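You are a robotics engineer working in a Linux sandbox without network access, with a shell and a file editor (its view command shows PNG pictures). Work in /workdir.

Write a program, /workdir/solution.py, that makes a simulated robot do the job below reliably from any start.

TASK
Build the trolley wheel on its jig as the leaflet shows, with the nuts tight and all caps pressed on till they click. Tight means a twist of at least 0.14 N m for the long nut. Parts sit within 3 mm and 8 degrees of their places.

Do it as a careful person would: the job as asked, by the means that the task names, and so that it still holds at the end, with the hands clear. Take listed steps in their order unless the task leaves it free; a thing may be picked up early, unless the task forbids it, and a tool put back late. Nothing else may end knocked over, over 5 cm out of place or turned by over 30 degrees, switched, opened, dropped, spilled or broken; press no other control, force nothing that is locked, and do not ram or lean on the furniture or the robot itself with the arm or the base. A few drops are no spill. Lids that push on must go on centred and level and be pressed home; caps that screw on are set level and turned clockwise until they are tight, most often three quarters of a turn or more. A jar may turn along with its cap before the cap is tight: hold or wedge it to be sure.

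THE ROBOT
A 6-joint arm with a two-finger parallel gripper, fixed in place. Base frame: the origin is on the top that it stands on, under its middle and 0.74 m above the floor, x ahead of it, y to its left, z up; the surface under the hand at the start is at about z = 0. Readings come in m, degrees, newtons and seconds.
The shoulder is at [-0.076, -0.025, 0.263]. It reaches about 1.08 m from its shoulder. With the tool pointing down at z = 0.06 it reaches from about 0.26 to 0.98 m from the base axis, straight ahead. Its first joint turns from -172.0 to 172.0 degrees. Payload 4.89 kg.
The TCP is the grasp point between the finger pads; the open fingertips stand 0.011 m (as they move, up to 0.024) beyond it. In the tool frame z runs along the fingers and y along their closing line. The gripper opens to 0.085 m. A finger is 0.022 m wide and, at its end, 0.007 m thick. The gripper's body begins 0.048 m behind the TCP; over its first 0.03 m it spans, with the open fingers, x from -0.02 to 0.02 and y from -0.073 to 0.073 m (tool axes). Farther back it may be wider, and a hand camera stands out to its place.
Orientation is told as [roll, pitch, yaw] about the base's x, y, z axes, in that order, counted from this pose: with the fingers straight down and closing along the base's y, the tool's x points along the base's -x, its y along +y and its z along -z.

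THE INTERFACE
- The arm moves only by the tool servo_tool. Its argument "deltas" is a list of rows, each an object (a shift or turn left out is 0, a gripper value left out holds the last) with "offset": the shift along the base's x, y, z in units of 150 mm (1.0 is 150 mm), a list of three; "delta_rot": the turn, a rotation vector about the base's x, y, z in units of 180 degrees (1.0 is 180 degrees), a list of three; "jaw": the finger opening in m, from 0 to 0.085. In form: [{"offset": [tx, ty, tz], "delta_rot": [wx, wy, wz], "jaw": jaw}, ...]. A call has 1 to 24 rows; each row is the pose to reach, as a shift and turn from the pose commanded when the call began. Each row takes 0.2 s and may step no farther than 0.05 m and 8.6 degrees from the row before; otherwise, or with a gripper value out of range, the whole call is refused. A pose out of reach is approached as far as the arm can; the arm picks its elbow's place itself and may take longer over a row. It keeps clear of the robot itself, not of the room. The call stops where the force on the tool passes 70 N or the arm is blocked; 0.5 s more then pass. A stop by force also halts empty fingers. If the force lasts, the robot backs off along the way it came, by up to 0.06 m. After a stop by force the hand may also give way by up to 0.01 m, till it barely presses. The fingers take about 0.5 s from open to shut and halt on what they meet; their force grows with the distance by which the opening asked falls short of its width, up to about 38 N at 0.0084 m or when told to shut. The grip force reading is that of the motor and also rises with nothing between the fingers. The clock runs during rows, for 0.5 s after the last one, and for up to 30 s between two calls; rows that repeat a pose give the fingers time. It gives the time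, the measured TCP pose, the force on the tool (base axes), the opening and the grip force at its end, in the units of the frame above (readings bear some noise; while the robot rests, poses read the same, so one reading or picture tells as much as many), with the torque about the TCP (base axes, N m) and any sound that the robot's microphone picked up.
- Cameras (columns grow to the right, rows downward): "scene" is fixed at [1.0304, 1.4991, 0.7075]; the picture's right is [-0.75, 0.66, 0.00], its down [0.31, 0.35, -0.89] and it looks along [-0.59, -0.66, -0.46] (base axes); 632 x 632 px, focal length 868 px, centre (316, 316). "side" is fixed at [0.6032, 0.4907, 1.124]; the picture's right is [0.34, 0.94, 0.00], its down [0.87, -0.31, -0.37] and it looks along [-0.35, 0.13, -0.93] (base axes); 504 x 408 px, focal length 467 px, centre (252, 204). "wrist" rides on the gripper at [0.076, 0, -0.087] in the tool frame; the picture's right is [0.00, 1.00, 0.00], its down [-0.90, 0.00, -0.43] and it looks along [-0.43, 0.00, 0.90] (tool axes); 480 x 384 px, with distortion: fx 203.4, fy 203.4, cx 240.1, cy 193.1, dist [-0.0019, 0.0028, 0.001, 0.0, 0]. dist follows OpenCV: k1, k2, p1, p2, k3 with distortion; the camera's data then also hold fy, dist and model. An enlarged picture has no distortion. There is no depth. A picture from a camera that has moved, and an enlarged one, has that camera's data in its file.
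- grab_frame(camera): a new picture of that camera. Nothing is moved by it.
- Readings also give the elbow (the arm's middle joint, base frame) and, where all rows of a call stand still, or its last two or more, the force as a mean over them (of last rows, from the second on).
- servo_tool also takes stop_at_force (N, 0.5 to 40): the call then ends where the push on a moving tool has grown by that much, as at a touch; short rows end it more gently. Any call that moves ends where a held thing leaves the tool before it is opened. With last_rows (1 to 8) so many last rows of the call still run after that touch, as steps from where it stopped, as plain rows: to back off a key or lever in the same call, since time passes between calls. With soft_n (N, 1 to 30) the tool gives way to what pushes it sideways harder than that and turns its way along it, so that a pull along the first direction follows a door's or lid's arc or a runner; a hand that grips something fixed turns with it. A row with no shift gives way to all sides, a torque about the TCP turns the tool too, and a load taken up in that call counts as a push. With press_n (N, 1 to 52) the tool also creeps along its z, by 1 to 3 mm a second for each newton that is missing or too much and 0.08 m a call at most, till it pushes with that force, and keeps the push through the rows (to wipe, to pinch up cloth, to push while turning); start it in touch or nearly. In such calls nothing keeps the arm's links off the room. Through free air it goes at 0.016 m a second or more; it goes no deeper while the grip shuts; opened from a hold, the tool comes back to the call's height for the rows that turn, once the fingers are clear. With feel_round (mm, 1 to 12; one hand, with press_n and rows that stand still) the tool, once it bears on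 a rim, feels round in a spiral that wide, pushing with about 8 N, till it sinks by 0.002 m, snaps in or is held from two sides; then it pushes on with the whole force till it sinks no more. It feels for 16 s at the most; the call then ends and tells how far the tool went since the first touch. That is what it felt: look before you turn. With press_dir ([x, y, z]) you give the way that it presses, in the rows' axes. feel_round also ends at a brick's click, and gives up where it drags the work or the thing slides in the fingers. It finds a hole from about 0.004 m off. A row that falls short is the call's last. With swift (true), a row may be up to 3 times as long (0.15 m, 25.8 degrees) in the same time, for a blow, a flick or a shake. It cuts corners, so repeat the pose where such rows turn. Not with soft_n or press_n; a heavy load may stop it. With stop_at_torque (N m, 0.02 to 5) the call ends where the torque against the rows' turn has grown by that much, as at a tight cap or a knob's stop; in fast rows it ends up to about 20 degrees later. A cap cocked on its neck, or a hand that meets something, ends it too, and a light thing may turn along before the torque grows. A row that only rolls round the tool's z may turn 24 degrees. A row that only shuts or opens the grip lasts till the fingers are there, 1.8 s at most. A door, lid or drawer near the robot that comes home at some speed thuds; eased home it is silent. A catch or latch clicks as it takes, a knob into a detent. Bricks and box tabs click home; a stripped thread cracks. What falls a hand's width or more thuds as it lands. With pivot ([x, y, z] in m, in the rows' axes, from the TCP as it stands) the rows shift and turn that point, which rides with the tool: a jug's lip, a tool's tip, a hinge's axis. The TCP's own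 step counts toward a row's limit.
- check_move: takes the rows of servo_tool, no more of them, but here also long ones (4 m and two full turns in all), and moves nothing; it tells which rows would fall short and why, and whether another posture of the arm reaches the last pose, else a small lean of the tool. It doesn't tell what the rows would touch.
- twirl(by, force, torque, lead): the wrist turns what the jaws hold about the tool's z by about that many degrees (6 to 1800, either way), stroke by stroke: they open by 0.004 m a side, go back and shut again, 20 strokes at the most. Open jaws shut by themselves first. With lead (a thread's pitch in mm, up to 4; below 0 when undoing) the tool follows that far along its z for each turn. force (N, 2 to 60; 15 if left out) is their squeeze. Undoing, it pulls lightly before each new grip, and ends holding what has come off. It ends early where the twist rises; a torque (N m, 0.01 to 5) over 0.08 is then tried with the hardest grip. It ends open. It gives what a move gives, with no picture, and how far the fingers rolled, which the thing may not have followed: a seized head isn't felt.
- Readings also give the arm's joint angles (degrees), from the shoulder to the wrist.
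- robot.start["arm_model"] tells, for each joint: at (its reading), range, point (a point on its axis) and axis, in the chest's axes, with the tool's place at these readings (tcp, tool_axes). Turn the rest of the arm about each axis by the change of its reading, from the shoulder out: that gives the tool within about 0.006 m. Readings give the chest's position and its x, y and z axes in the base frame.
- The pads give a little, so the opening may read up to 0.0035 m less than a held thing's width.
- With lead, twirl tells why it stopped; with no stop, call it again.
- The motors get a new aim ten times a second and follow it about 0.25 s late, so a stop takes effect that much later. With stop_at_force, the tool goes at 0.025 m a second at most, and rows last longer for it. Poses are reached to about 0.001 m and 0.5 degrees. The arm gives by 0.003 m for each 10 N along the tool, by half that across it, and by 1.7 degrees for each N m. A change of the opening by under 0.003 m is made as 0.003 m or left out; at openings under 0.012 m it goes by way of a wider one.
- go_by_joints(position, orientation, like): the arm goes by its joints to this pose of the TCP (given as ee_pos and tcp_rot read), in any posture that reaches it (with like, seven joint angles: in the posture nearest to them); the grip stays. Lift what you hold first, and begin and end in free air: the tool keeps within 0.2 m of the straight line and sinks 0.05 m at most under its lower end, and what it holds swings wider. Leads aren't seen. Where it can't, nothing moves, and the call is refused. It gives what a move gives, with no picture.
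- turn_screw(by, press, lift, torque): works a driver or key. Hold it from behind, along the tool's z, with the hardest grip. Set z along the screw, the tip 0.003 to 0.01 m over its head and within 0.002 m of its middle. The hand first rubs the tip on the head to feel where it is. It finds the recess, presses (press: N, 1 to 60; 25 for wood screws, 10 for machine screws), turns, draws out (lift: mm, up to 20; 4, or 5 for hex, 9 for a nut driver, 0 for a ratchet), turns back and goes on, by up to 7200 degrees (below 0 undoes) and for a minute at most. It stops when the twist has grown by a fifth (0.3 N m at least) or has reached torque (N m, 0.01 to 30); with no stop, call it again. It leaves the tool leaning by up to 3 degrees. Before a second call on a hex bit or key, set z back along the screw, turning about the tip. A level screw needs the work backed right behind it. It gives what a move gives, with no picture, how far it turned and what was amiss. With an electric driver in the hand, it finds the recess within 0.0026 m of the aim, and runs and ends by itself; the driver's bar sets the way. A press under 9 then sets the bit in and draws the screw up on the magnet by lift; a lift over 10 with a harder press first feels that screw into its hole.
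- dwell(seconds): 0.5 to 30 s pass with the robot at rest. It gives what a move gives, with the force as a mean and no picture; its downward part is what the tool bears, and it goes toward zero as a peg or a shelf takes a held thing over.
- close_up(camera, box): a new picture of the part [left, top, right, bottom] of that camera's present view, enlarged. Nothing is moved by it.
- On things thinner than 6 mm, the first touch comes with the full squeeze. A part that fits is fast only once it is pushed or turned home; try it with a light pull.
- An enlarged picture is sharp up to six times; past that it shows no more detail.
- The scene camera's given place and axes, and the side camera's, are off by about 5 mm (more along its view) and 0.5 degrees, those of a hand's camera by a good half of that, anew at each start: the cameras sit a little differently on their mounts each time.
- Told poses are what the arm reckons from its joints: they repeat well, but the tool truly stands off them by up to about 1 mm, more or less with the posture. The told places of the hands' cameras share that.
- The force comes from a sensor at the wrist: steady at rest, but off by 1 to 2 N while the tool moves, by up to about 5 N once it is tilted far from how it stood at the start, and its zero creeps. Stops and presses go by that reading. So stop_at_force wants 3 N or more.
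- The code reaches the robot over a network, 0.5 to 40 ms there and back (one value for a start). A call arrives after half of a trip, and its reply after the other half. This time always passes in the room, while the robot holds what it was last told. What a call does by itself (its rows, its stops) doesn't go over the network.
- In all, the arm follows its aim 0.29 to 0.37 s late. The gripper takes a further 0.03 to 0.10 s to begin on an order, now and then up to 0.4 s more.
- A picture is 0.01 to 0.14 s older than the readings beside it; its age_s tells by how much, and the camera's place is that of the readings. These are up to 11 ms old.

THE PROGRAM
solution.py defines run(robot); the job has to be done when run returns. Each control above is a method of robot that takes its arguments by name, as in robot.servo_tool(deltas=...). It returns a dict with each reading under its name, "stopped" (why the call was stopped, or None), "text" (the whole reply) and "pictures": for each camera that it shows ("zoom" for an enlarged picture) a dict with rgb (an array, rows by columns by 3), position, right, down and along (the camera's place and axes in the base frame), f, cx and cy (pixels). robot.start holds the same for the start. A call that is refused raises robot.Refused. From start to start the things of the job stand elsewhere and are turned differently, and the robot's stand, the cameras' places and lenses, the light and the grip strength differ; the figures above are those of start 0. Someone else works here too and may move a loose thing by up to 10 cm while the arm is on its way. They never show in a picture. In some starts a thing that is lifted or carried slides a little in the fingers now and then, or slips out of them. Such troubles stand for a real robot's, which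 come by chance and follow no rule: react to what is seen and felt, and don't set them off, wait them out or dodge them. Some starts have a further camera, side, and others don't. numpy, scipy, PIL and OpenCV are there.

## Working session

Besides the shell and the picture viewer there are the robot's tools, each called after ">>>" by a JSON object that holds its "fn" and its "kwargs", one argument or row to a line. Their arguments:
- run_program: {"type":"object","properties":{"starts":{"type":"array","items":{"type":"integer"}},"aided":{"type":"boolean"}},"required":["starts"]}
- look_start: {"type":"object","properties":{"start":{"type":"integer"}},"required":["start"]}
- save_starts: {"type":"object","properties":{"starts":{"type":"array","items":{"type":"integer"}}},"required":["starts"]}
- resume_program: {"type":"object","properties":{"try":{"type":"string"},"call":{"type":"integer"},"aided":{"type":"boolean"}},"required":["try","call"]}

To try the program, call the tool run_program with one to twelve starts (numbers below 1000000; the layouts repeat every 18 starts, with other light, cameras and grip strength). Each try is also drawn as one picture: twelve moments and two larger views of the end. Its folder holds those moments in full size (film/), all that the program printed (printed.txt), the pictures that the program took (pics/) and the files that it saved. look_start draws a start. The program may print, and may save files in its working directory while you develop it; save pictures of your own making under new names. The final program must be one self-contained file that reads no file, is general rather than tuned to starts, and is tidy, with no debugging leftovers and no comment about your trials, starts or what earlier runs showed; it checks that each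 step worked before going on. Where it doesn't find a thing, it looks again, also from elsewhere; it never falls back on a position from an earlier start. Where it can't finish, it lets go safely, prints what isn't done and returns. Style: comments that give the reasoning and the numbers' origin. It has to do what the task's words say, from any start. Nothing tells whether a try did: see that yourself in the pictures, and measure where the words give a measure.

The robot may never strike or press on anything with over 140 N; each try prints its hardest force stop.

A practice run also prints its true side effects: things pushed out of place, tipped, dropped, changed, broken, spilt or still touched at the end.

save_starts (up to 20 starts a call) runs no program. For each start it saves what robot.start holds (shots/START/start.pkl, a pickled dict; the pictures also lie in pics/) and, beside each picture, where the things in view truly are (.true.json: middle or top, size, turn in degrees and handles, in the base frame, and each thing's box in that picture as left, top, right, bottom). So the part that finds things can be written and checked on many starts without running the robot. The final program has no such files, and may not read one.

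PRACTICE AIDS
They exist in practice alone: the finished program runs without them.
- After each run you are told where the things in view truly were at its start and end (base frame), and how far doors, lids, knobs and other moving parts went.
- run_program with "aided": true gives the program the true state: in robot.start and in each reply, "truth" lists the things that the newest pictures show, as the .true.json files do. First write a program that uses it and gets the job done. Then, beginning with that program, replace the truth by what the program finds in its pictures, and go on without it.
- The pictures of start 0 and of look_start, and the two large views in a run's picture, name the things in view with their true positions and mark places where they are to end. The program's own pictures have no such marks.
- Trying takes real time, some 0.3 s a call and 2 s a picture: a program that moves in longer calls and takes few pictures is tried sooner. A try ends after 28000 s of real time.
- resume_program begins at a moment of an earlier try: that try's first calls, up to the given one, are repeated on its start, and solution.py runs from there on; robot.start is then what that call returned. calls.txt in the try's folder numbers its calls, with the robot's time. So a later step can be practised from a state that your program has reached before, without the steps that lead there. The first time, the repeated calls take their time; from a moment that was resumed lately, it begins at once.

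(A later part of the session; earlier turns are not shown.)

```bash
cd /workdir && ls && ls src dev runs | head -150 && wc -l src/*.py && cat src/10_head.py src/20_shapes.py
```

```text
__pycache__
dev
old
pics
runs
shots
solution.py
src
start0
tmp
dev:
base0.py
cal0.py
exp1.py
exp10.py
exp11.py
exp12.py
exp13.py
exp14.py
exp15.py
exp16.py
exp2.py
exp3.py
exp4.py
exp5.py
exp6.py
exp7.py
exp8.py
exp9.py
hooks.py
hooks2.py
jig0.py
lib.py
meas0.py
meas1.py
meas2.py
meas3.py
mk.sh
mont.py
rect0.py
x_common.py

runs:
001_start0
003_start0
004_start7
005_start7
006_start0
006_start1
006_start11
006_start12
006_start13
006_start14
006_start15
006_start2
006_start3
006_start4
006_start5
006_start6
007_start7
008_start7
009_start7
010_start7
011_start7
012_start7
013_start7
014_start7
015_start7
016_start7
017_start7
018_start7
019_start7
020_start7
021_start7
022_start7
023_start0
023_start1
023_start11
023_start12
023_start13
023_start14
023_start15
023_start2
023_start3
023_start4
023_start5
023_start6

src:
10_head.py
20_shapes.py
30_view.py
40_arm.py
45_jig.py
   82 src/10_head.py
  182 src/20_shapes.py
  157 src/30_view.py
  164 src/40_arm.py
  111 src/45_jig.py
  696 total
"""Build the trolley wheel on its jig."""
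from functools import cached_property

import cv2
import numpy as np
from scipy.ndimage import binary_erosion
from scipy.optimize import least_squares
from scipy.spatial.transform import Rotation

MM = 1e-3
DEG = np.pi / 180
X, Y, Z = np.eye(3)


# ---------------------------------------------------------------- poses (4 x 4 matrices)

def shift(x=0.0, y=0.0, z=0.0):
    pose = np.eye(4)
    pose[:3, 3] = x, y, z
    return pose


def turn(rotvec):
    pose = np.eye(4)
    pose[:3, :3] = Rotation.from_rotvec(rotvec).as_matrix()
    return pose


def spin(degrees):
    return turn(Z * degrees * DEG)


def apply(pose, points):
    return np.asarray(points) @ pose[:3, :3].T + pose[:3, 3]


def inverse(pose):
    return np.linalg.inv(pose)


def rotvec_of(pose):
    return Rotation.from_matrix(pose[:3, :3]).as_rotvec()


def nudged(pose, step):
    """The pose shifted by step[:3] and turned about its own origin by step[3:], in base axes."""
    return shift(*(pose[:3, 3] + step[:3])) @ turn(step[3:]) @ shift(*-pose[:3, 3]) @ pose


def step_between(start, end):
    return np.r_[end[:3, 3] - start[:3, 3], rotvec_of(end @ inverse(start))]


def wrap(angle, period=360.0):
    return (angle + period / 2) % period - period / 2


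def bearing_of(vector):
    return np.arctan2(vector[1], vector[0]) / DEG


def yaw_of(pose):
    return bearing_of(pose[:3, 1]) - 90


def tilt_of(pose):
    return np.arccos(np.clip(pose[2, 2], -1, 1)) / DEG


def apart(a, b):
    """Level distance between two poses."""
    return np.linalg.norm(a[:2, 3] - b[:2, 3])


TOOL_DOWN = np.diag([-1.0, 1.0, -1.0, 1.0])


def tool_pose(point, yaw, lean=0.0):
    """The fingers point down and, with a lean above 0, ahead: away from the camera's side."""
    return shift(*point) @ spin(yaw) @ turn(-Y * lean * DEG) @ TOOL_DOWN


# ---------------------------------------------------------------- the parts' shapes

class Shape:
    """A thing as the edges that a camera sees of it and as solids that hide edges or are in the way.

    Sizes are given in mm. The origin is the middle of the foot and z is the thing's axis.
    """
    CELL = 0.1  # mm, the grid on which a solid's section is drawn

    def __init__(self, name, radius, height, symmetry=0):
        self.name, self.radius, self.height = name, radius * MM, height * MM
        self.symmetry = symmetry  # degrees after which it looks the same; 0 if it is round
        self.middle = np.array([0, 0, self.height / 2])
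        self.size = np.hypot(self.radius, self.height / 2)
        self.points, self.tangents = np.zeros((0, 3)), np.zeros((0, 3))
        self.folds = np.zeros((0, 2, 3))  # a soft edge's two face normals; zero for a sharp one
        self.flanks, self.solids = np.zeros((0, 6)), []

    def _edge(self, points, tangents, folds=0.0):
        self.points = np.vstack([self.points, points * MM])
        self.tangents = np.vstack([self.tangents, tangents])
        self.folds = np.vstack([self.folds, np.broadcast_to(folds, (len(points), 2, 3))])

    def _section(self, polygon):
        cell = max(self.CELL, np.ptp(polygon) / 1500)
        low = polygon.min(0) - 2 * cell
        corners = np.round((polygon - low) / cell).astype(np.int32)
        grid = cv2.fillPoly(np.zeros(corners.max(0)[::-1] + 3, np.uint8), [corners], 1)
        grid = cv2.erode(grid, np.ones((3, 3), np.uint8)) > 0

        def contains(a, b):
            col = np.clip((a / MM - low[0]) / cell + 0.5, 0, grid.shape[1] - 1).astype(int)
            row = np.clip((b / MM - low[1]) / cell + 0.5, 0, grid.shape[0] - 1).astype(int)
            return grid[row, col]
        return contains

    def rings(self, circles, at=((0, 0),), faces=((0, 0), (0, 0))):
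        """Circular edges, each as (radius, height)."""
        for x, y in at:
            for radius, z in circles:
                out = np.pad(circle_of(1, int(np.clip(16 * radius ** 0.5, 24, 96))), ((0, 0), (0, 1)))
                folds = np.stack([outward * out + up * Z for outward, up in faces], 1)
                self._edge([x, y, z] + radius * out, np.cross(Z, out), folds)
        return self

    def lathe(self, profile, at=((0, 0),)):
        """A turned solid from its (radius, height) profile."""
        contains = self._section(np.array(profile, float))
        for x, y in at:
            self.solids.append(lambda p, x=x * MM, y=y * MM:
                               contains(np.hypot(p[..., 0] - x, p[..., 1] - y), p[..., 2]))
        return self

    def outline(self, profile, at=((0, 0),)):
        """A smooth stretch of a profile, which shows as an edge only where it turns out of sight."""
        profile = np.array(profile, float)
        runs = np.diff(profile, axis=0)
        lengths = np.linalg.norm(runs, axis=1)
        normals = runs[:, ::-1] * [1, -1] / lengths[:, None]
        for start, run, length, normal in zip(profile, runs, lengths, normals):
            count = int(np.clip(length, 1, 10))
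            for radius, z in start + run * (np.arange(count)[:, None] + 0.5) / count:
                self.flanks = np.vstack([self.flanks, *([*np.array([x, y, radius, z]) * MM, *normal] for x, y in at)])
        for corner, before, after in zip(profile[1:], normals, normals[1:]):
            self.rings([corner], at, (before, after))
        return self

    def line(self, a, b, count):
        a, b = np.array(a, float), np.array(b, float)
        along = np.linspace(0.12, 0.88, count)[:, None]
        self._edge(a + along * (b - a), np.tile((b - a) / np.linalg.norm(b - a), (count, 1)))

    def prism(self, polygon, bottom, top, levels=(), uprights=0, count=8):
        """An extruded solid, with edges round it at these levels."""
        polygon = np.array(polygon, float)
        contains = self._section(polygon)
        self.solids.append(lambda p: contains(p[..., 0], p[..., 1])
                           & (p[..., 2] > (bottom + 0.1) * MM) & (p[..., 2] < (top - 0.1) * MM))
        for a, b in zip(polygon, np.roll(polygon, 1, 0)):
            for z in levels:
                self.line([*a, z], [*b, z], count)
            if uprights:
                self.line([*a, bottom], [*a, top], uprights)
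        return self

    def contains(self, points):
        inside = np.linalg.norm(points - self.middle, axis=-1) < self.size
        near = points[inside]
        inside[inside] = np.any([solid(near) for solid in self.solids], axis=0)
        return inside

    @cached_property
    def skin(self):
        """Points all over the surface, at least 1 mm apart."""
        step = max(MM, self.size / 45)
        across = np.arange(-self.radius, self.radius + step, step)
        up = np.arange(self.height - 0.3 * MM, 0, -step)
        grid = np.stack(np.meshgrid(across, across, up), -1)
        solid = self.contains(grid)
        return grid[solid & ~binary_erosion(solid)]

    def edges(self, eye):
        """Edge points and their directions for an eye at this place in the thing's own frame."""
        facing = np.einsum("pfk,pk->pf", self.folds, eye - self.points)
        seen = facing.prod(1) <= 0
        points, tangents = [self.points[seen]], [self.tangents[seen]]
        # A flank's silhouette is where its normal is square to the line of sight.
        x, y, radius, z, out, up = self.flanks.T
        with np.errstate(divide="ignore", invalid="ignore"):
            cosine = (out * radius - up * (eye[2] - z)) / (out * np.hypot(eye[0] - x, eye[1] - y))
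        seen = np.abs(cosine) < 1
        for side in (1, -1):
            angle = np.arctan2(eye[1] - y, eye[0] - x) + side * np.arccos(np.clip(cosine, -1, 1))
            point = np.c_[x + radius * np.cos(angle), y + radius * np.sin(angle), z][seen]
            tangent = np.cross(np.c_[out * np.cos(angle), out * np.sin(angle), up][seen], point - eye)
            points.append(point)
            tangents.append(tangent / np.linalg.norm(tangent, axis=1, keepdims=True))
        return np.vstack(points), np.vstack(tangents)


def circle_of(radius, count):
    angles = np.linspace(0, 2 * np.pi, count, endpoint=False)
    return radius * np.c_[np.cos(angles), np.sin(angles)]


def rectangle(x, y):
    return [(-x, -y), (x, -y), (x, y), (-x, y)]


def tube(inner, outer, height, chamfer):
    return [(inner + chamfer, 0), (outer - chamfer, 0), (outer, chamfer), (outer, height - chamfer),
            (outer - chamfer, height), (inner + chamfer, height), (inner, height - chamfer), (inner, chamfer)]


# All sizes come from circles and lines fitted to calibrated close-ups of the things.
STUDS = circle_of(44, 4)

JIG = Shape("jig", 85, 93, 90)
for _quarter in range(4):  # the yellow blocks; the slots between them lie along x and y
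    _block = [(30, -16.3, 0), (45.7, -30.2, 0), (55, 0, 0), (45.7, 30.2, 0), (30, 16.3, 0)]
    JIG.prism(apply(spin(45 + 90 * _quarter), _block)[:, :2], 44, 54.5, [54.5])
JIG.prism(circle_of(85, 4), 0, 12).lathe([(0, 0), (35, 0), (35, 38), (60, 38), (60, 44), (0, 44)])
JIG.lathe([(0, 44), (6, 44), (6, 90.5), (4.4, 93), (0, 93)]).rings([(4.4, 93)])

HUB = Shape("hub", 56, 61, 90)
HUB.lathe([(6.2, 6), (20, 6), (20, 11), (56, 11), (56, 17), (55.4, 17.6), (20, 17.6), (20, 38.8), (18.8, 40),
           (15.4, 40), (14.2, 38.8), (14.2, 6.5), (6.2, 6.5)]).rings([(55.4, 17.6), (18.8, 40), (15.4, 40)])
HUB.lathe([(0, 17), (4, 17), (4, 59.5), (3, 61), (0, 61)], STUDS).outline([(4, 30), (4, 59)], STUDS)
HUB.rings([(3, 61)], STUDS)

BEARING = Shape("bearing", 14, 8).lathe(tube(6.1, 14, 8, 0.6))
BEARING.rings([(radius, z) for face in (0, 8) for radius, z in
               ((13.4, face), (12.3, face), (11.6, abs(face - 0.9)), (8.4, abs(face - 0.9)), (7.7, face), (6.8, face))])

SPACER = Shape("spacer", 9.5, 18).lathe(tube(6.3, 9.5, 18, 0.7)).outline([(9.5, 1), (9.5, 17)])
SPACER.rings([(8.8, 18), (7, 18), (9.5, 17.3), (9.5, 0.7), (8.8, 0), (7, 0)])

WASHER = Shape("washer", 11, 3).lathe(tube(4.5, 11, 3, 0.7)).rings([(10.3, 3), (5.2, 3), (10.3, 0), (5.2, 0)])

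DISH = Shape("upper rim half", 75, 18, 90)
DISH.lathe([(20.4, 0), (64.4, 0), (67, 2.8), (67, 15), (75, 15), (75, 18), (63, 18), (63, 3), (20.4, 3)])
DISH.rings([(20.4, 3), (63, 18), (75, 18)]).rings([(4.75, 3)], STUDS)

DOME = Shape("lower rim half", 75, 18, 90)
DOME.lathe([(20.4, 18), (64.4, 18), (67, 15.2), (67, 3), (75, 3), (75, 0), (63, 0), (63, 15), (20.4, 15)])
DOME.rings([(20.4, 18), (64.4, 18), (75, 3)]).rings([(4.75, 18)], STUDS)

_TYRE = [(79.2, 44), (77, 40), (70, 40), (68, 38), (68, 12), (70, 10), (77, 10), (79.2, 6), (89, 0), (102.4, 5.5),
         (108.4, 13.5), (111, 25), (108.4, 36.5), (102.4, 44.5), (89, 50), (79.2, 44)]
TYRE = Shape("tyre", 111, 50).lathe(_TYRE).outline(_TYRE)

NUT = Shape("long nut", 9.8, 24, 60).prism(circle_of(17 / 3 ** 0.5, 6), 0, 24, [0, 24], 12)
NUT.rings([(4.3, 24), (4.3, 0)])

_CAP = [(8.5, 0.3)] + [(8.5 * np.cos(t), 11.7 + 5.5 * np.sin(t)) for t in np.linspace(0, np.pi / 2, 9)]
STUD_CAP = Shape("stud cap", 8.5, 17.2).lathe([(0, 0), (8.5, 0), *_CAP]).outline(_CAP).rings([(8.5, 0.3), (8.5, 8.7)])

_DOME = [(22.4 * t, 24 - 3.8 * t ** 2) for t in np.linspace(1, 0, 6)]
HUB_CAP = Shape("hub cap", 23.7, 24).lathe([(0, 0), (23.7, 0), (23.7, 17), *_DOME]).outline([(23.7, 1), (23.7, 17)])
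HUB_CAP.rings([(23.7, 0.3), (23.7, 17), (22.4, 20.2)])
```

```bash
cd /workdir && cat src/30_view.py src/40_arm.py
```

```text
# ---------------------------------------------------------------- fitting shapes to pictures

def fingertip_reach(opening):
    """How far the fingertips stand beyond the TCP: they swing on 57 mm links from 11 mm when
    open to 24 mm when shut."""
    return np.sqrt(0.05715 ** 2 - (opening / 2 - 0.0057) ** 2) - 0.0328


def in_fingers(points, opening):
    """Which points (tool frame) lie in the pads, their thicker backs or the linkage behind."""
    x, out = np.abs(points[..., 0]), np.abs(points[..., 1]) - opening / 2
    back = fingertip_reach(opening) - points[..., 2]
    finger = (x < 0.012) & (out > -0.0005) & (back > -0.001) & (out < np.where(back > 0.005, 0.016, 0.009))
    return finger | ((x < 0.02) & (back > 0.037) & (out < 0.04))


class View:
    """One picture, with the hand's state when it was taken."""

    def __init__(self, picture, tool, opening, mount):
        self.rgb, self.tool, self.opening = picture["rgb"], tool, opening
        self.f, self.centre = picture["f"], np.array([picture["cx"], picture["cy"]]) - 0.5
        axes = np.c_[picture["right"], picture["down"], picture["along"]]
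        self.told = shift(*picture["position"]) @ turn(Rotation.from_matrix(axes).as_rotvec())
        self.remount(mount)
        self._slopes = {}

    def remount(self, mount):
        self.pose = self.told @ nudged(np.eye(4), mount)
        self.eye = self.pose[:3, 3]

    def project(self, points):
        local = (points - self.eye) @ self.pose[:3, :3]
        return self.centre + self.f * local[..., :2] / np.maximum(local[..., 2:], 1e-6)

    def on_level(self, pixels, z):
        pixels = np.asarray(pixels, float)
        rays = np.concatenate([(pixels - self.centre) / self.f, np.ones_like(pixels[..., :1])], -1)
        rays = rays @ self.pose[:3, :3].T
        return self.eye + rays * (z - self.eye[2]) / rays[..., 2:]

    def pixel_size(self, point):
        return np.linalg.norm(point - self.eye) / self.f

    def shows(self, points, margin=4):
        pixels = self.project(points)
        return np.all((pixels > margin) & (pixels < np.array(self.rgb.shape[1::-1]) - margin), axis=-1)

    def sample(self, image, points):
        """An image of this picture's size, read at a grid of points; zero outside."""
        return cv2.remap(image, self.project(points).astype(np.float32), None, cv2.INTER_LINEAR)

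    def slope(self, pixels, normals, blur):
        """The colour's change across an edge at these pixels, in units of the picture's grain."""
        if blur not in self._slopes:
            image = cv2.GaussianBlur(np.sqrt(self.rgb + np.float32(20)), (0, 0), blur)
            slopes = cv2.Sobel(image, -1, 1, 0), cv2.Sobel(image, -1, 0, 1)
            grain = np.median(np.linalg.norm(slopes[0][::3, ::3], axis=-1)) + 0.1 / blur
            self._slopes[blur] = [slope / grain for slope in slopes]
        dx, dy = (cv2.remap(slope, pixels.astype(np.float32), None, cv2.INTER_LINEAR) for slope in self._slopes[blur])
        normals = normals.astype(np.float32)
        across = dx * normals[..., :1] + dy * normals[..., 1:]
        along = dx * normals[..., 1:] - dy * normals[..., :1]
        # An edge that runs another way doesn't count.
        return np.maximum(np.sqrt((across ** 2).sum(-1)) - np.sqrt((along ** 2).sum(-1)), 0)

    def visible_edges(self, shape, pose, others=()):
        """The shape's unhidden edge points (own frame), with their pixels and normals there."""
        points, tangents = shape.edges(apply(inverse(pose), self.eye))
        world = apply(pose, points)
        sight = self.eye - world
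        sight /= np.linalg.norm(sight, axis=1, keepdims=True)
        rays = world[:, None] + sight[:, None] * np.geomspace(0.0006, 0.09, 36)[:, None]
        hidden = in_fingers(apply(inverse(self.tool), rays), self.opening)
        for other, place in ((shape, pose), *others):
            hidden |= other.contains(apply(inverse(place), rays))
        keep = self.shows(world) & ~hidden.any(1)
        pixels = self.project(world[keep])
        run = self.project(apply(pose, points + tangents * 1e-5)[keep]) - pixels
        run /= np.linalg.norm(run, axis=1, keepdims=True) + 1e-12
        return points[keep], pixels, run[:, ::-1] * [-1, 1]

    def nearest_edges(self, pixels, normals, reach):
        """How far along each normal the picture's edge lies, and how sure that edge is (0 to 1)."""
        steps = np.arange(-reach - 0.5, reach + 0.6, 0.5)
        slope = self.slope(pixels[:, None] + steps[:, None] * normals[:, None], normals[:, None], 1.0)
        peak = (slope[:, 1:-1] >= slope[:, :-2]) & (slope[:, 1:-1] > slope[:, 2:])
        sure = peak * np.clip((slope[:, 1:-1] - 1.5) / (slope[:, 1:-1] + 2), 0, 1)
        best = np.argmax(sure * np.exp(-0.5 * (steps[1:-1] / reach) ** 2), axis=1)
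        rows = np.arange(len(best))
        before, at, after = (slope[rows, best + k] for k in range(3))
        vertex = np.clip(0.5 * (before - after) / np.minimum(before - 2 * at + after, -1e-6), -0.5, 0.5)
        return steps[best + 1] + 0.5 * vertex, sure[rows, best]


def search(view, shape, guesses, span, ways=(X, Y), others=(), count=3):
    """The poses whose edges lie best on the picture's, each guess being slid along two ways."""
    pixel = view.pixel_size(guesses[0][:3, 3])
    stride = max(1.5 * pixel, span / 14)
    blur = float(np.clip(np.round(stride / pixel) / 2 + 0.5, 1, 4))
    line = np.arange(-np.ceil(span / stride), np.ceil(span / stride) + 1) * stride
    slides = np.stack(np.meshgrid(line, line), -1).reshape(-1, 2) @ np.array(ways)
    found = []
    for guess in guesses:
        points, _, normals = view.visible_edges(shape, guess, others)
        if len(points) < 20:
            continue
        every = len(points) // 200 + 1
        slope = view.slope(view.project(apply(guess, points[::every]) + slides[:, None]), normals[::every], blur)
        score = (slope / (slope + 4)).mean(1).reshape(len(line), -1)
        tops = np.flatnonzero(score >= cv2.dilate(score, np.ones((3, 3), np.uint8)))
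        found += [(score.flat[k], shift(*slides[k]) @ guess) for k in tops]
    return [pose for _, pose in sorted(found, key=lambda item: -item[0])[:count]]


def refine(views, shape, pose, freedom, others=(), prior=None):
    """Pull the shape's edges onto the pictures' edges.

    Each row of freedom is a way that the pose may change (shift, turn; base axes), as long as
    it may plausibly differ from the prior. Gives the pose and the share of edges that match.
    """
    prior = pose if prior is None else prior
    freedom = np.array(freedom, float)
    match = 0.0
    for reach in (5, 4, 3, 2, 2, 1.5):
        slopes, gaps, weights, agree = [], [], [], []
        for view in views:
            points, pixels, normals = view.visible_edges(shape, pose, others)
            if len(points) < 20:
                continue
            gap, sure = view.nearest_edges(pixels, normals, reach)
            moved = [view.project(apply(nudged(pose, way * 1e-3), points)) - pixels for way in freedom]
            slopes.append(np.stack([(move * normals).sum(1) * 1e3 for move in moved], 1))
            gaps.append(gap)
            # Neighbouring edge points share their errors, so ten of them count as one.
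            weights.append(0.1 * sure / (1 + (gap / (0.35 * reach)) ** 2) / 0.5 ** 2)
            agree.append(np.minimum(2 * sure, 1) * (np.abs(gap) < 1.2))
        if not gaps:
            return pose, 0.0
        slope, gap, weight = np.vstack(slopes), np.concatenate(gaps), np.concatenate(weights)
        match = np.concatenate(agree).mean()
        strayed = np.linalg.lstsq(freedom.T, step_between(prior, pose), rcond=None)[0]
        step = np.linalg.solve(slope.T @ (slope * weight[:, None]) + np.eye(len(freedom)),
                               slope.T @ (gap * weight) - strayed)
        pose = nudged(pose, step @ freedom)
    return pose, match


def ways(shifts=(), turns=()):
    return [np.r_[way, 0, 0, 0] for way in shifts] + [np.r_[0, 0, 0, way] for way in turns]


def best_fit(views, shape, starts, freedom, others=()):
    fits = [refine(views, shape, start, freedom, others) for start in starts]
    return max(fits, key=lambda fit: fit[1], default=(None, 0.0))


# ---------------------------------------------------------------- the arm

class Trouble(Exception):
    """A step didn't work."""


class Arm:
    """Straight moves, the grip and the hand camera, in terms of poses."""
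    OPEN = 0.085
    STIFFNESS = 2500  # N/m along the fingers, as measured by pressing on the hub

    def __init__(self, robot):
        self.robot = robot
        self.axis = np.array(robot.start["arm_model"]["point"][0][:2]) + robot.start["chest position"][:2]
        self.mount = np.zeros(6)  # how the camera truly sits, against its told place
        self.held = None  # the part in the fingers, with its pose in the tool frame
        self.heard = ""
        self._read(robot.start)
        self.aim = self.pose  # the pose that the robot was last told to hold
        self.lens = self.frame("wrist")
        self.camera = inverse(self.pose) @ self.lens.told

    def _read(self, reply):
        attitude = turn(Rotation.from_euler("xyz", reply["tcp_rot"], degrees=True).as_rotvec())
        self.pose = shift(*reply["ee_pos"]) @ attitude @ TOOL_DOWN
        self.opening = reply["grip_width"]
        self.force = np.array(reply.get("mean force", reply["wrist_force"]), float)
        self.twist = reply["moment"][2]
        self.heard += str(reply.get("heard", ""))
        return reply

    def call(self, control, **arguments):
        try:
            return self._read(getattr(self.robot, control)(**arguments))
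        except self.robot.Refused as refusal:
            raise Trouble(f"the robot refused {control}: {refusal}") from refusal

    @property
    def tips(self):
        """The point midway between the fingertips."""
        return apply(self.pose, [0, 0, fingertip_reach(self.opening)])

    def arm_bearing(self, point):
        """The first joint's angle with the tool upright over this point: by the arm's model the
        wrist stands 0.1335 m to the side of the arm's plane."""
        arm = point[:2] - self.axis
        return bearing_of(arm) - np.arcsin(min(1, 0.1335 / np.linalg.norm(arm))) / DEG

    def wrist_roll(self, pose):
        """The tool's yaw against the arm's plane; the last joint allows 170 degrees each way."""
        return wrap(yaw_of(pose) - self.arm_bearing(pose[:3, 3]))

    def between(self, start, end, shares):
        """Poses on the straight way from start to end, rolling the way round that the wrist can."""
        roll = self.wrist_roll(end) - self.wrist_roll(start)
        roll += wrap(self.arm_bearing(end[:3, 3]) - self.arm_bearing(start[:3, 3]))
        rest = np.r_[end[:3, 3] - start[:3, 3], rotvec_of(spin(-roll) @ end @ inverse(start))]
        return [nudged(nudged(start, rest * share), np.r_[0, 0, 0, Z * roll * DEG * share]) for share in shares]

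    def path(self, corners, stride):
        """Rows from the aim through the corners; a row may step 0.05 m and 8.6 degrees at most."""
        poses = []
        for start, end in zip([self.aim, *corners], corners):
            first, second = self.between(start, end, [0, 0.01])
            step = np.abs(step_between(first, second)) * 100
            count = int(max(np.linalg.norm(step[:3]) / stride, np.linalg.norm(step[3:]) / (7.5 * DEG))) + 1
            poses += self.between(start, end, np.arange(1, count + 1) / count)
        return poses

    def rows(self, poses, jaw=None):
        grip = {} if jaw is None else {"jaw": float(np.clip(jaw, 0, self.OPEN))}
        steps = [step_between(self.aim, pose) for pose in poses]
        return [{"offset": (step[:3] / 0.15).tolist(), "delta_rot": (step[3:] / np.pi).tolist(), **grip}
                for step in steps]

    def reaches(self, corners):
        """Whether the arm could follow the straight ways through these poses."""
        poses = [pose for start, end in zip([self.aim, *corners], corners)
                 for pose in self.between(start, end, [0.34, 0.67, 1])]
        try:
            return "would fall short" not in self.robot.check_move(deltas=self.rows(poses))
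        except self.robot.Refused:
            return False

    def error(self, target):
        return np.linalg.norm(target[:3, 3] - self.pose[:3, 3])

    def move(self, corners, jaw=None, stride=0.04, **options):
        """Run through the poses. Gives why the robot stopped early, or None."""
        poses = self.path(corners, stride)
        while poses:
            piece, poses = poses[:24], poses[24:]
            stopped = self.call("servo_tool", deltas=self.rows(piece, jaw), **options)["stopped"]
            if not stopped and self.error(piece[-1]) < 0.008:
                self.aim = piece[-1]
                continue
            self.aim = self.pose
            if "left the tool" not in (stopped or ""):
                return stopped or "out of reach"
            if self.held:
                raise Trouble(f"the {self.held.shape.name} slipped out of the fingers")
            # Empty fingers that come off something they pressed on are taken for a loss, too.
            reached = int(np.argmin([self.error(pose) for pose in piece]))
            poses = self.path(piece[reached:] + poses, stride)
        return None

    def go(self, corners, jaw=None, stride=0.04, exact=False):
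        """A move through free air that has to arrive; an exact one is trimmed to 0.35 mm."""
        target = corners[-1]
        for _ in range(5):
            stopped = self.move(corners, jaw, stride)
            if stopped:
                raise Trouble(f"the arm didn't get to {np.round(target[:3, 3], 3)}: {stopped}")
            # Part of what is left over is lasting sag, so the aim is drawn toward the reading.
            self.aim = nudged(self.aim, 0.6 * step_between(self.aim, self.pose))
            if self.error(target) < (0.00035 if exact else 0.002):
                return
            # The joints stick for steps under about 1 mm: step aside and come back instead.
            aside = shift(*apply(spin(self.arm_bearing(target[:3, 3])), [-0.002, 0.002, 0.002])) @ target
            corners = [aside, aside, target]

    def feel(self, target, force):
        """Move until a touch of this force. Gives how far short of the target that came."""
        self.move([target], stop_at_force=force)
        return self.error(target)

    def push(self, lowest, most):
        """Press straight down, 15 N more at a step, until the fingertips are down to the lowest
        level, something snaps or the force is at its most. Gives the level that they got to."""
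        start, zero, self.heard = self.aim, self.force[2], ""
        for _ in range(20):
            force = self.force[2] - zero
            if self.tips[2] < lowest or force > most - 2 or "snap" in self.heard:
                break
            deeper = shift(z=-min(15, most - force) / self.STIFFNESS) @ self.aim
            if self.call("servo_tool", deltas=self.rows([deeper] * 3))["stopped"]:
                self.aim = self.pose
                break
            self.aim = deeper
        level = self.tips[2]
        self.go([shift(z=0.005) @ start], stride=0.02)
        return level

    def grip(self, opening):
        self.call("servo_tool", deltas=self.rows([self.aim], opening))
        return self.opening

    def frame(self, camera):
        picture = self.robot.grab_frame(camera=camera)["pictures"][camera]
        return View(picture, self.pose, self.opening, self.mount * (camera == "wrist"))

    def look(self, point, radius):
        """A close-up from the hand that holds a ball of this radius about the point."""
        lens, (height, width) = self.lens, self.lens.rgb.shape[:2]
        local = apply(inverse(self.pose @ self.camera @ nudged(np.eye(4), self.mount)), point)
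        depth = max(local[2], 0.01)
        # Past six times, an enlarged picture shows no more detail.
        half = np.clip(lens.f * radius * np.linalg.norm(local) / depth ** 2, height / 12, height / 2)
        half = np.array([half * width / height, half])
        middle = np.clip(lens.centre + lens.f * local[:2] / depth, half, [width, height] - half)
        reply = self.robot.close_up(camera="wrist", box=np.r_[middle - half, middle + half].tolist())
        return View(reply["pictures"]["zoom"], self.pose, self.opening, self.mount)
```

```bash
cd /workdir && cat src/45_jig.py dev/hooks.py dev/lib.py dev/mk.sh dev/exp16.py dev/hooks2.py
```

```text
# ---------------------------------------------------------------- the jig, and the camera's true seat

def tints(rgb):
    """Brightness, and green against red and blue against green, all as logarithms."""
    red, green, blue = np.moveaxis(np.log(rgb.astype(np.float32) + 12), -1, 0)
    return np.stack([(red + green + blue) / 3, green - red, blue - green], -1)


def ramp(value, zero, one):
    return np.clip((value - zero) / (one - zero), 0, 1).astype(np.float32)


def level_grid(frame, xs, ys, z):
    return apply(frame, np.stack([*np.meshgrid(xs, ys), np.full((len(ys), len(xs)), z)], -1))


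def peaks(score, least, apart_by):
    """The flat indices of a map's summits, the highest first."""
    tops = np.flatnonzero((score >= cv2.dilate(score, np.ones((apart_by, apart_by), np.uint8))) & (score > least))
    return tops[np.argsort(-score.flat[tops])]


def spot_jig(view):
    """Where a picture shows the jig's ring of yellow blocks, if it does."""
    cell = 3 * MM
    line = np.arange(-0.9, 0.9, cell)
    grid = level_grid(np.eye(4), line, line, 0.05)
    _, green, blue = np.moveaxis(tints(view.rgb), -1, 0)
    yellow = view.sample(ramp(blue, -0.55, -0.85) * (green > -0.5), grid)
    radius = np.hypot(*np.mgrid[-30:31, -30:31]) * cell / MM
    ring, rest = (radius > 32) & (radius < 54), (radius < 20) | ((radius > 70) & (radius < 90))
    score = cv2.filter2D(yellow, -1, ring / ring.sum() - rest / rest.sum())
    score[np.abs(np.hypot(grid[..., 0], grid[..., 1]) - 0.55) > 0.3] = 0  # where the arm can work
    # The blocks fill 0.6 of the ring; signs and small parts reach half of that.
    return [shift(*grid.reshape(-1, 3)[k, :2]) for k in peaks(score, 0.35, 31)[:2]]


def find_jig(arm):
    """Spot the jig from any camera, then confirm it from straight above."""
    high = 0.38  # clears the leaflet, the tallest thing on the bench

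    def views():
        yield from (arm.frame(camera) for camera in ("scene", "side") if camera in arm.robot.start["pictures"])
        for roll in (0, 90, 160, -90):
            place = [*arm.aim[:2, 3], high]
            arm.go([tool_pose(place, arm.arm_bearing(np.array(place)) + roll)])
            yield arm.look(apply(arm.pose, [0, 0, high]), 1)

    arm.go([shift(z=max(high - arm.pose[2, 3], 0)) @ arm.aim], jaw=arm.OPEN)
    for view in views():
        for rough in spot_jig(view):
            place = rough[:3, 3]
            yaw = arm.arm_bearing(place) - 45
            arm.go([tool_pose(place + Z * high, yaw)])
            for better in spot_jig(arm.look(place, 0.2))[:1]:
                arm.go([tool_pose(better[:3, 3] + Z * 0.26, yaw)])
                close = arm.look(better[:3, 3] + Z * 0.05, 0.09)
                starts = search(close, JIG, [better @ spin(angle) for angle in range(0, 90, 5)], 0.02)
                pose, match = best_fit([close], JIG, starts, ways([X * 0.01, Y * 0.01, Z * 0.01], [Z * 0.1]))
                if match > 0.5:
                    return shift(z=-pose[2, 3]) @ pose
                arm.go([tool_pose(better[:3, 3] + Z * high, yaw)])
    raise Trouble("the jig wasn't found")


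def calibrate(arm, jig):
    """Look at the jig from eight poses and solve for the camera's seat together with the jig's place.

    The told seat is some millimetres off, and the fits leave about one. Gives the jig's pose.
    """
    views, seen, foot = [], [], jig[:3, 3]
    for roll, height, ahead in ((-45, 0.24, 0.06), (-45, 0.15, 0), (-135, 0.15, 0.05), (-135, 0.24, 0),
                                (135, 0.24, 0), (135, 0.15, 0.05), (45, 0.15, 0), (45, 0.24, 0.06)):
        yaw = arm.arm_bearing(foot) + roll
        arm.go([tool_pose(foot + apply(spin(yaw), [ahead, 0, height]), yaw)])
        view = arm.look(foot + Z * 0.06, 0.068)
        pose, match = best_fit([view], JIG, search(view, JIG, [jig], 0.016),
                               ways([X * 0.01, Y * 0.01, Z * 0.01], [Z * 0.03]))
        if match > 0.5:
            views.append(view)
            seen.append(pose)
    if len(views) < 6:
        raise Trouble("the jig didn't show well enough to calibrate the hand camera")

    def place(unknowns):
        for view in views:
            view.remount(unknowns[:6])
        return nudged(jig, np.r_[unknowns[6:8], 0, 0, 0, unknowns[8]])

    def misses(unknowns, marks):
        pose = place(unknowns)
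        return np.concatenate([((view.project(apply(pose, points)) - pixels) * normals).sum(1)
                               * sure * view.pixel_size(foot) / MM
                               for view, (points, pixels, normals, sure) in zip(views, marks)])

    unknowns = np.zeros(9)
    for _ in range(3):
        marks = []
        for view, pose in zip(views, seen):
            points, pixels, normals = view.visible_edges(JIG, pose)
            gap, sure = view.nearest_edges(pixels, normals, 2)
            marks.append((points, pixels + gap[:, None] * normals, normals, sure))
        unknowns = least_squares(misses, unknowns, args=(marks,), loss="soft_l1", f_scale=0.15, x_scale=1e-3).x
        solved = place(unknowns)
        seen = [refine([view], JIG, solved, ways([X * 0.01, Y * 0.01], [Z * 0.03]))[0] for view in views]
    if max(apart(pose, solved) for pose in seen) > 0.0015:
        raise Trouble("the views of the jig don't agree")
    arm.mount = unknowns[:6]
    return solved




# ================= DEV HOOKS (not in the final file)
import pickle, os, time
_LOG=[]; _N=[0]; _CAM={}
def _pack(v): return dict(rgb=v.rgb,f=v.f,cx=v.centre[0]+.5,cy=v.centre[1]+.5,position=v.told[:3,3],right=v.told[:3,0],down=v.told[:3,1],along=v.told[:3,2])
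def _save(im,tag):
    cv2.putText(im,f'{_N[0]} {tag}',(4,14),0,0.5,(0,0,0),3); cv2.putText(im,f'{_N[0]} {tag}',(4,14),0,0.5,(255,255,255),1)
    cv2.imwrite(f'v{_N[0]:03d}.jpg',im[...,::-1]); _N[0]+=1
def show(view,shape=None,pose=None,tag='',others=()):
    im=view.rgb.copy()
    if pose is not None:
        _,px,_=view.visible_edges(shape,pose,others)
        for u,v in px: cv2.circle(im,(int(round(u*16)),int(round(v*16))),8,(0,255,0),-1,cv2.LINE_AA,4)
    _save(im,tag)
def fmt(p): return 'None' if p is None else f'{np.round(p[:3,3]*1e3,1).tolist()} yaw {yaw_of(p):.1f} tilt {tilt_of(p):.1f}'
def keep(v,tag,**k): _LOG.append(dict(tag=tag,pic=_pack(v),tool=v.tool,w=v.opening,**k)); return v
def side(robot,P,half,cam='scene',tag=''):
    p=robot.grab_frame(camera=cam)['pictures'][cam] if cam not in _CAM else _CAM[cam]
    _CAM[cam]=p
    c=np.array([p['right'],p['down'],p['along']])@(np.array(P)-p['position']); u,v=p['cx']+p['f']*c[0]/c[2],p['cy']+p['f']*c[1]/c[2]; h=max(p['f']*half/c[2],20)
    H,W=p['rgb'].shape[:2]; u=np.clip(u,h,W-h); v=np.clip(v,h,H-h)
    im=robot.close_up(camera=cam,box=[float(u-h),float(v-h),float(u+h),float(v+h)])['pictures']['zoom']['rgb']
    _save(cv2.resize(im,(int(384*im.shape[1]/im.shape[0]),384),interpolation=cv2.INTER_AREA),tag)
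import glob,pickle,sys
_src=''.join(open(f).read() for f in sorted(glob.glob('/workdir/src/*.py')))
exec(compile(_src,'src','exec'))
from mont import mont
def overlay(view,shape,pose,others=(),scale=1,im=None,col=(0,255,0)):
    if im is None: im=cv2.resize(view.rgb,None,fx=scale,fy=scale,interpolation=cv2.INTER_CUBIC)
    if pose is None: return im
    _,px,_=view.visible_edges(shape,pose,others)
    for u,v in (px+.5)*scale-.5: cv2.circle(im,(int(round(u*16)),int(round(v*16))),10,col,-1,cv2.LINE_AA,4)
    return im
np.set_printoptions(suppress=True,linewidth=200,precision=3)
#!/bin/bash
cd /workdir; cat src/*.py dev/hooks.py dev/$1.py > solution.py; python3 -m py_compile solution.py
def run(robot):
    a=Arm(robot); jig=calibrate(a,find_jig(a))
    yaw=yaw_of(jig)+45; out=bearing_of(jig[:2,3]-a.axis); B=shift(*jig[:3,3])@spin(out+wrap(yaw-out,90))
    print(fmt(B),np.round(a.mount*1e3,1))
    for x in (-0.17,0.0,0.17,0.33):
        a.go([tool_pose(apply(B,[x,0,0.27]),yaw_of(B))]); keep(a.look(apply(B,[x-0.03,0,0]),0.23),'stop',B=B,mount=a.mount)
        for y in (0.12,-0.12): keep(a.look(apply(B,[x-0.03,y,0]),0.14),'tile',B=B,mount=a.mount)
    pickle.dump(_LOG,open('log.pkl','wb'))
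def fix_start(robot):
    if 'arm_model' not in robot.start:
        robot.start['arm_model']=_MODEL
_MODEL={'at': [100.45, -3.35, 0.0, 109.02, 105.61, 89.97, 100.52], 'range': [[-170.0, 170.0], [-95.0, 112.0], [0.0, 0.0], [2.0, 164.0], [-66.0, 273.0], [-170.0, 170.0], [-175.0, 175.0]], 'point': [[0.06, 0.0, 0.0], [-0.0757, -0.025, 0.0], [-0.0757, -0.025, 0.0], [0.0576, -0.0257, 0.4243], [-0.0108, 0.3455, 0.3185], [-0.1357, 0.3225, 0.3185], [-0.1539, 0.4207, 0.2184]], 'axis': [[0.0, 0.0, 1.0], [-0.9834, -0.1813, 0.0], [0.0, 0.0, 0.0], [-0.9834, -0.1813, 0.0], [0.9834, 0.1813, 0.0], [0.1813, -0.9834, 0.0009], [-0.0003, -0.001, -1.0]], 'slides': [False, False, False, False, False, False, False], 'tcp': [-0.1539, 0.4206, 0.0763], 'tool_axes': [[-1.0, 0.0013, 0.0003], [0.0013, 1.0, -0.001], [-0.0003, -0.001, -1.0]]}
M7=np.array([-0.00021049086688739927, -0.0027523661779358796, 0.005761122754907669, -0.003191533710535475, -0.0016904787396352077, -0.007673141066441327])
def brief(a,tag=''):
    r=a.reply; print(tag,np.round(np.array(r['ee_pos'])*1e3,1).tolist(),r['tcp_rot'],r['wrist_force'],r['stopped'] and r['stopped'][:60])
```

```bash
cd /workdir && ls runs/023_start0 runs/023_start0/* | head -60; ls shots; ls start0/pics; cat dev/mont.py; cat dev/x_common.py | head -150
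```

```text
runs/023_start0/calls.txt
runs/023_start0/film.png
runs/023_start0/log.pkl
runs/023_start0/printed.txt
runs/023_start0/solution.py

runs/023_start0:
calls.txt
film
film.png
log.pkl
pics
printed.txt
solution.py

runs/023_start0/film:
00_0s.png
01_1s.png
02_1s.png
03_7s.png
04_13s.png
05_13s.png
06_19s.png
07_19s.png
08_27s.png
09_32s.png
10_32s.png
11_36s.png

runs/023_start0/pics:
000_scene.json
000_scene.png
000_side.json
000_side.png
000_wrist.json
000_wrist.png
001_wrist.json
001_wrist.png
003_scene.json
003_scene.png
005_zoom.json
005_zoom.png
007_zoom.json
007_zoom.png
010_zoom.json
010_zoom.png
012_zoom.json
012_zoom.png
014_zoom.json
014_zoom.png
017_zoom.json
017_zoom.png
021_zoom.json
021_zoom.png
023_zoom.json
023_zoom.png
026_zoom.json
026_zoom.png
028_zoom.json
028_zoom.png
0
1
10
11
12
13
14
15
16
17
2
3
4
5
6
7
8
9
000_scene.json
000_scene.png
000_side.json
000_side.png
000_wrist.json
000_wrist.png
import sys
from PIL import Image
def mont(fs,out,cols=3,scale=1.0):
    ims=[Image.open(f).convert('RGB') if isinstance(f,str) else Image.fromarray(f) for f in fs]
    ims=[i.resize((int(i.size[0]*scale),int(i.size[1]*scale)),Image.LANCZOS) for i in ims]
    w=max(i.size[0] for i in ims); h=max(i.size[1] for i in ims)
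    W=Image.new('RGB',(w*min(cols,len(ims)),h*((len(ims)+cols-1)//cols)))
    for k,i in enumerate(ims): W.paste(i,((k%cols)*w,(k//cols)*h))
    W.save(out)
if __name__=='__main__':
    mont(sys.argv[4:],sys.argv[1],int(sys.argv[2]),float(sys.argv[3]))
def calib(a,jig):
    views=[]; c=jig[:3,3]
    for yaw,z,b in ((90,0.14,0),(90,0.24,0.06),(180,0.14,0.05),(180,0.24,0),(0,0.14,0),(0,0.24,0.06),(-90,0.14,0.05),(-90,0.24,0)):
        a.go(tool_pose(c+[0,0,z]+apply(spin(yaw),[b,0,0]),yaw)); views.append(a.look(c+[0,0,0.06],0.065))
    x=np.zeros(9)
    def put(x):
        for v in views: v.remount(x[:6])
        return nudged(jig,np.r_[x[6],x[7],0,0,0,x[8]])
    seen=[refine([v],JIG,search(v,JIG,[jig],0.012)[0],ways([X*.01,Y*.01,Z*.01],[Z*.03]))[0] for v in views]
    for it in range(3):
        obs=[]
        for v,p in zip(views,seen):
            pts,px,n=v.visible_edges(JIG,p); gap,sure=v.nearest_edges(px,n,2); obs.append((pts,px+gap[:,None]*n,n,sure))
        def res(x):
            p=put(x)
            return np.concatenate([((v.project(apply(p,pts))-e)*n).sum(1)*s*v.pixel_size(p[:3,3])/MM for v,(pts,e,n,s) in zip(views,obs)])
        x=least_squares(res,x,loss='soft_l1',f_scale=0.15,x_scale=1e-3).x; p=put(x)
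        seen=[refine([v],JIG,p,ways([X*.01,Y*.01],[Z*.03]))[0] for v in views]
    a.mount=x[:6]; print('mount',x[:6].tolist(),fmt(p))
    return p
def loc(a,shape,guess,span=0.006,yaws=(0,),zs=0.0,tag='',others=()):
    v=a.look(apply(guess,[0,0,shape.height/2]),max(shape.radius,shape.height/2)*1.1+span)
    st=search(v,shape,[nudged(guess,np.r_[0,0,0,0,0,y*DEG]) for y in yaws],span,others=others)
    p,m=best_fit([v],shape,st,ways([X*.01,Y*.01]+([Z*zs] if zs else []),[Z*.1] if shape.symmetry else []),others)
    show(v,shape,p,f'{tag} {m:.2f}',others); print('loc',tag,shape.name,fmt(p),round(m,2))
    return p
def inhand(a,shape,rel,tag='',slack=1):
    g=a.pose@rel; tx,ty,tz=a.pose[:3,:3].T
    v=a.look(apply(g,[0,0,shape.height/2]),max(shape.radius,shape.height/2)*1.15+0.003)
    st=search(v,shape,[g],0.003*slack,(tx,ty))+[g]
    p,m=best_fit([v],shape,st,ways([tx*.003,ty*.002,tz*.002],[tx*.05,ty*.05]+([tz*.05] if shape.symmetry else [])))
    new=inverse(a.pose)@p
    show(v,shape,p,f'held {tag} {m:.2f}'); print('held',tag,shape.name,'d',np.round((new-rel)[:3,3]*1e3,2),'rot',np.round(rotvec_of(new@inverse(rel))/DEG,2),round(m,2))
    return new
def tipat(xy,z,w,yaw): return tool_pose([xy[0],xy[1],z+fingertip_reach(w)],yaw)
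def up(a,z=0.2): 
    p=a.aim.copy(); p[2,3]=z; a.go(p)
def over(a,T,z=0.2,jaw=None):
    up(a,max(z,a.pose[2,3])); p=T.copy(); p[2,3]=z; a.go(p,jaw)
def pick(a,part,T,w_open,shape,tag=''):
    over(a,T,0.15,w_open); a.go(shift(0,0,0.025)@T,exact=True); s=a.move(T,stop_at_force=8); print('  pick err',np.round(step_between(T,a.pose)[:3]*1e3,1),s)
    a.grip(0); say(a,'grip '+tag); rel=inverse(a.pose)@part
    a.go(shift(0,0,0.03)@T,stride=0.01); up(a); say(a,'lift '+tag)
    return inhand(a,shape,rel,tag)
```

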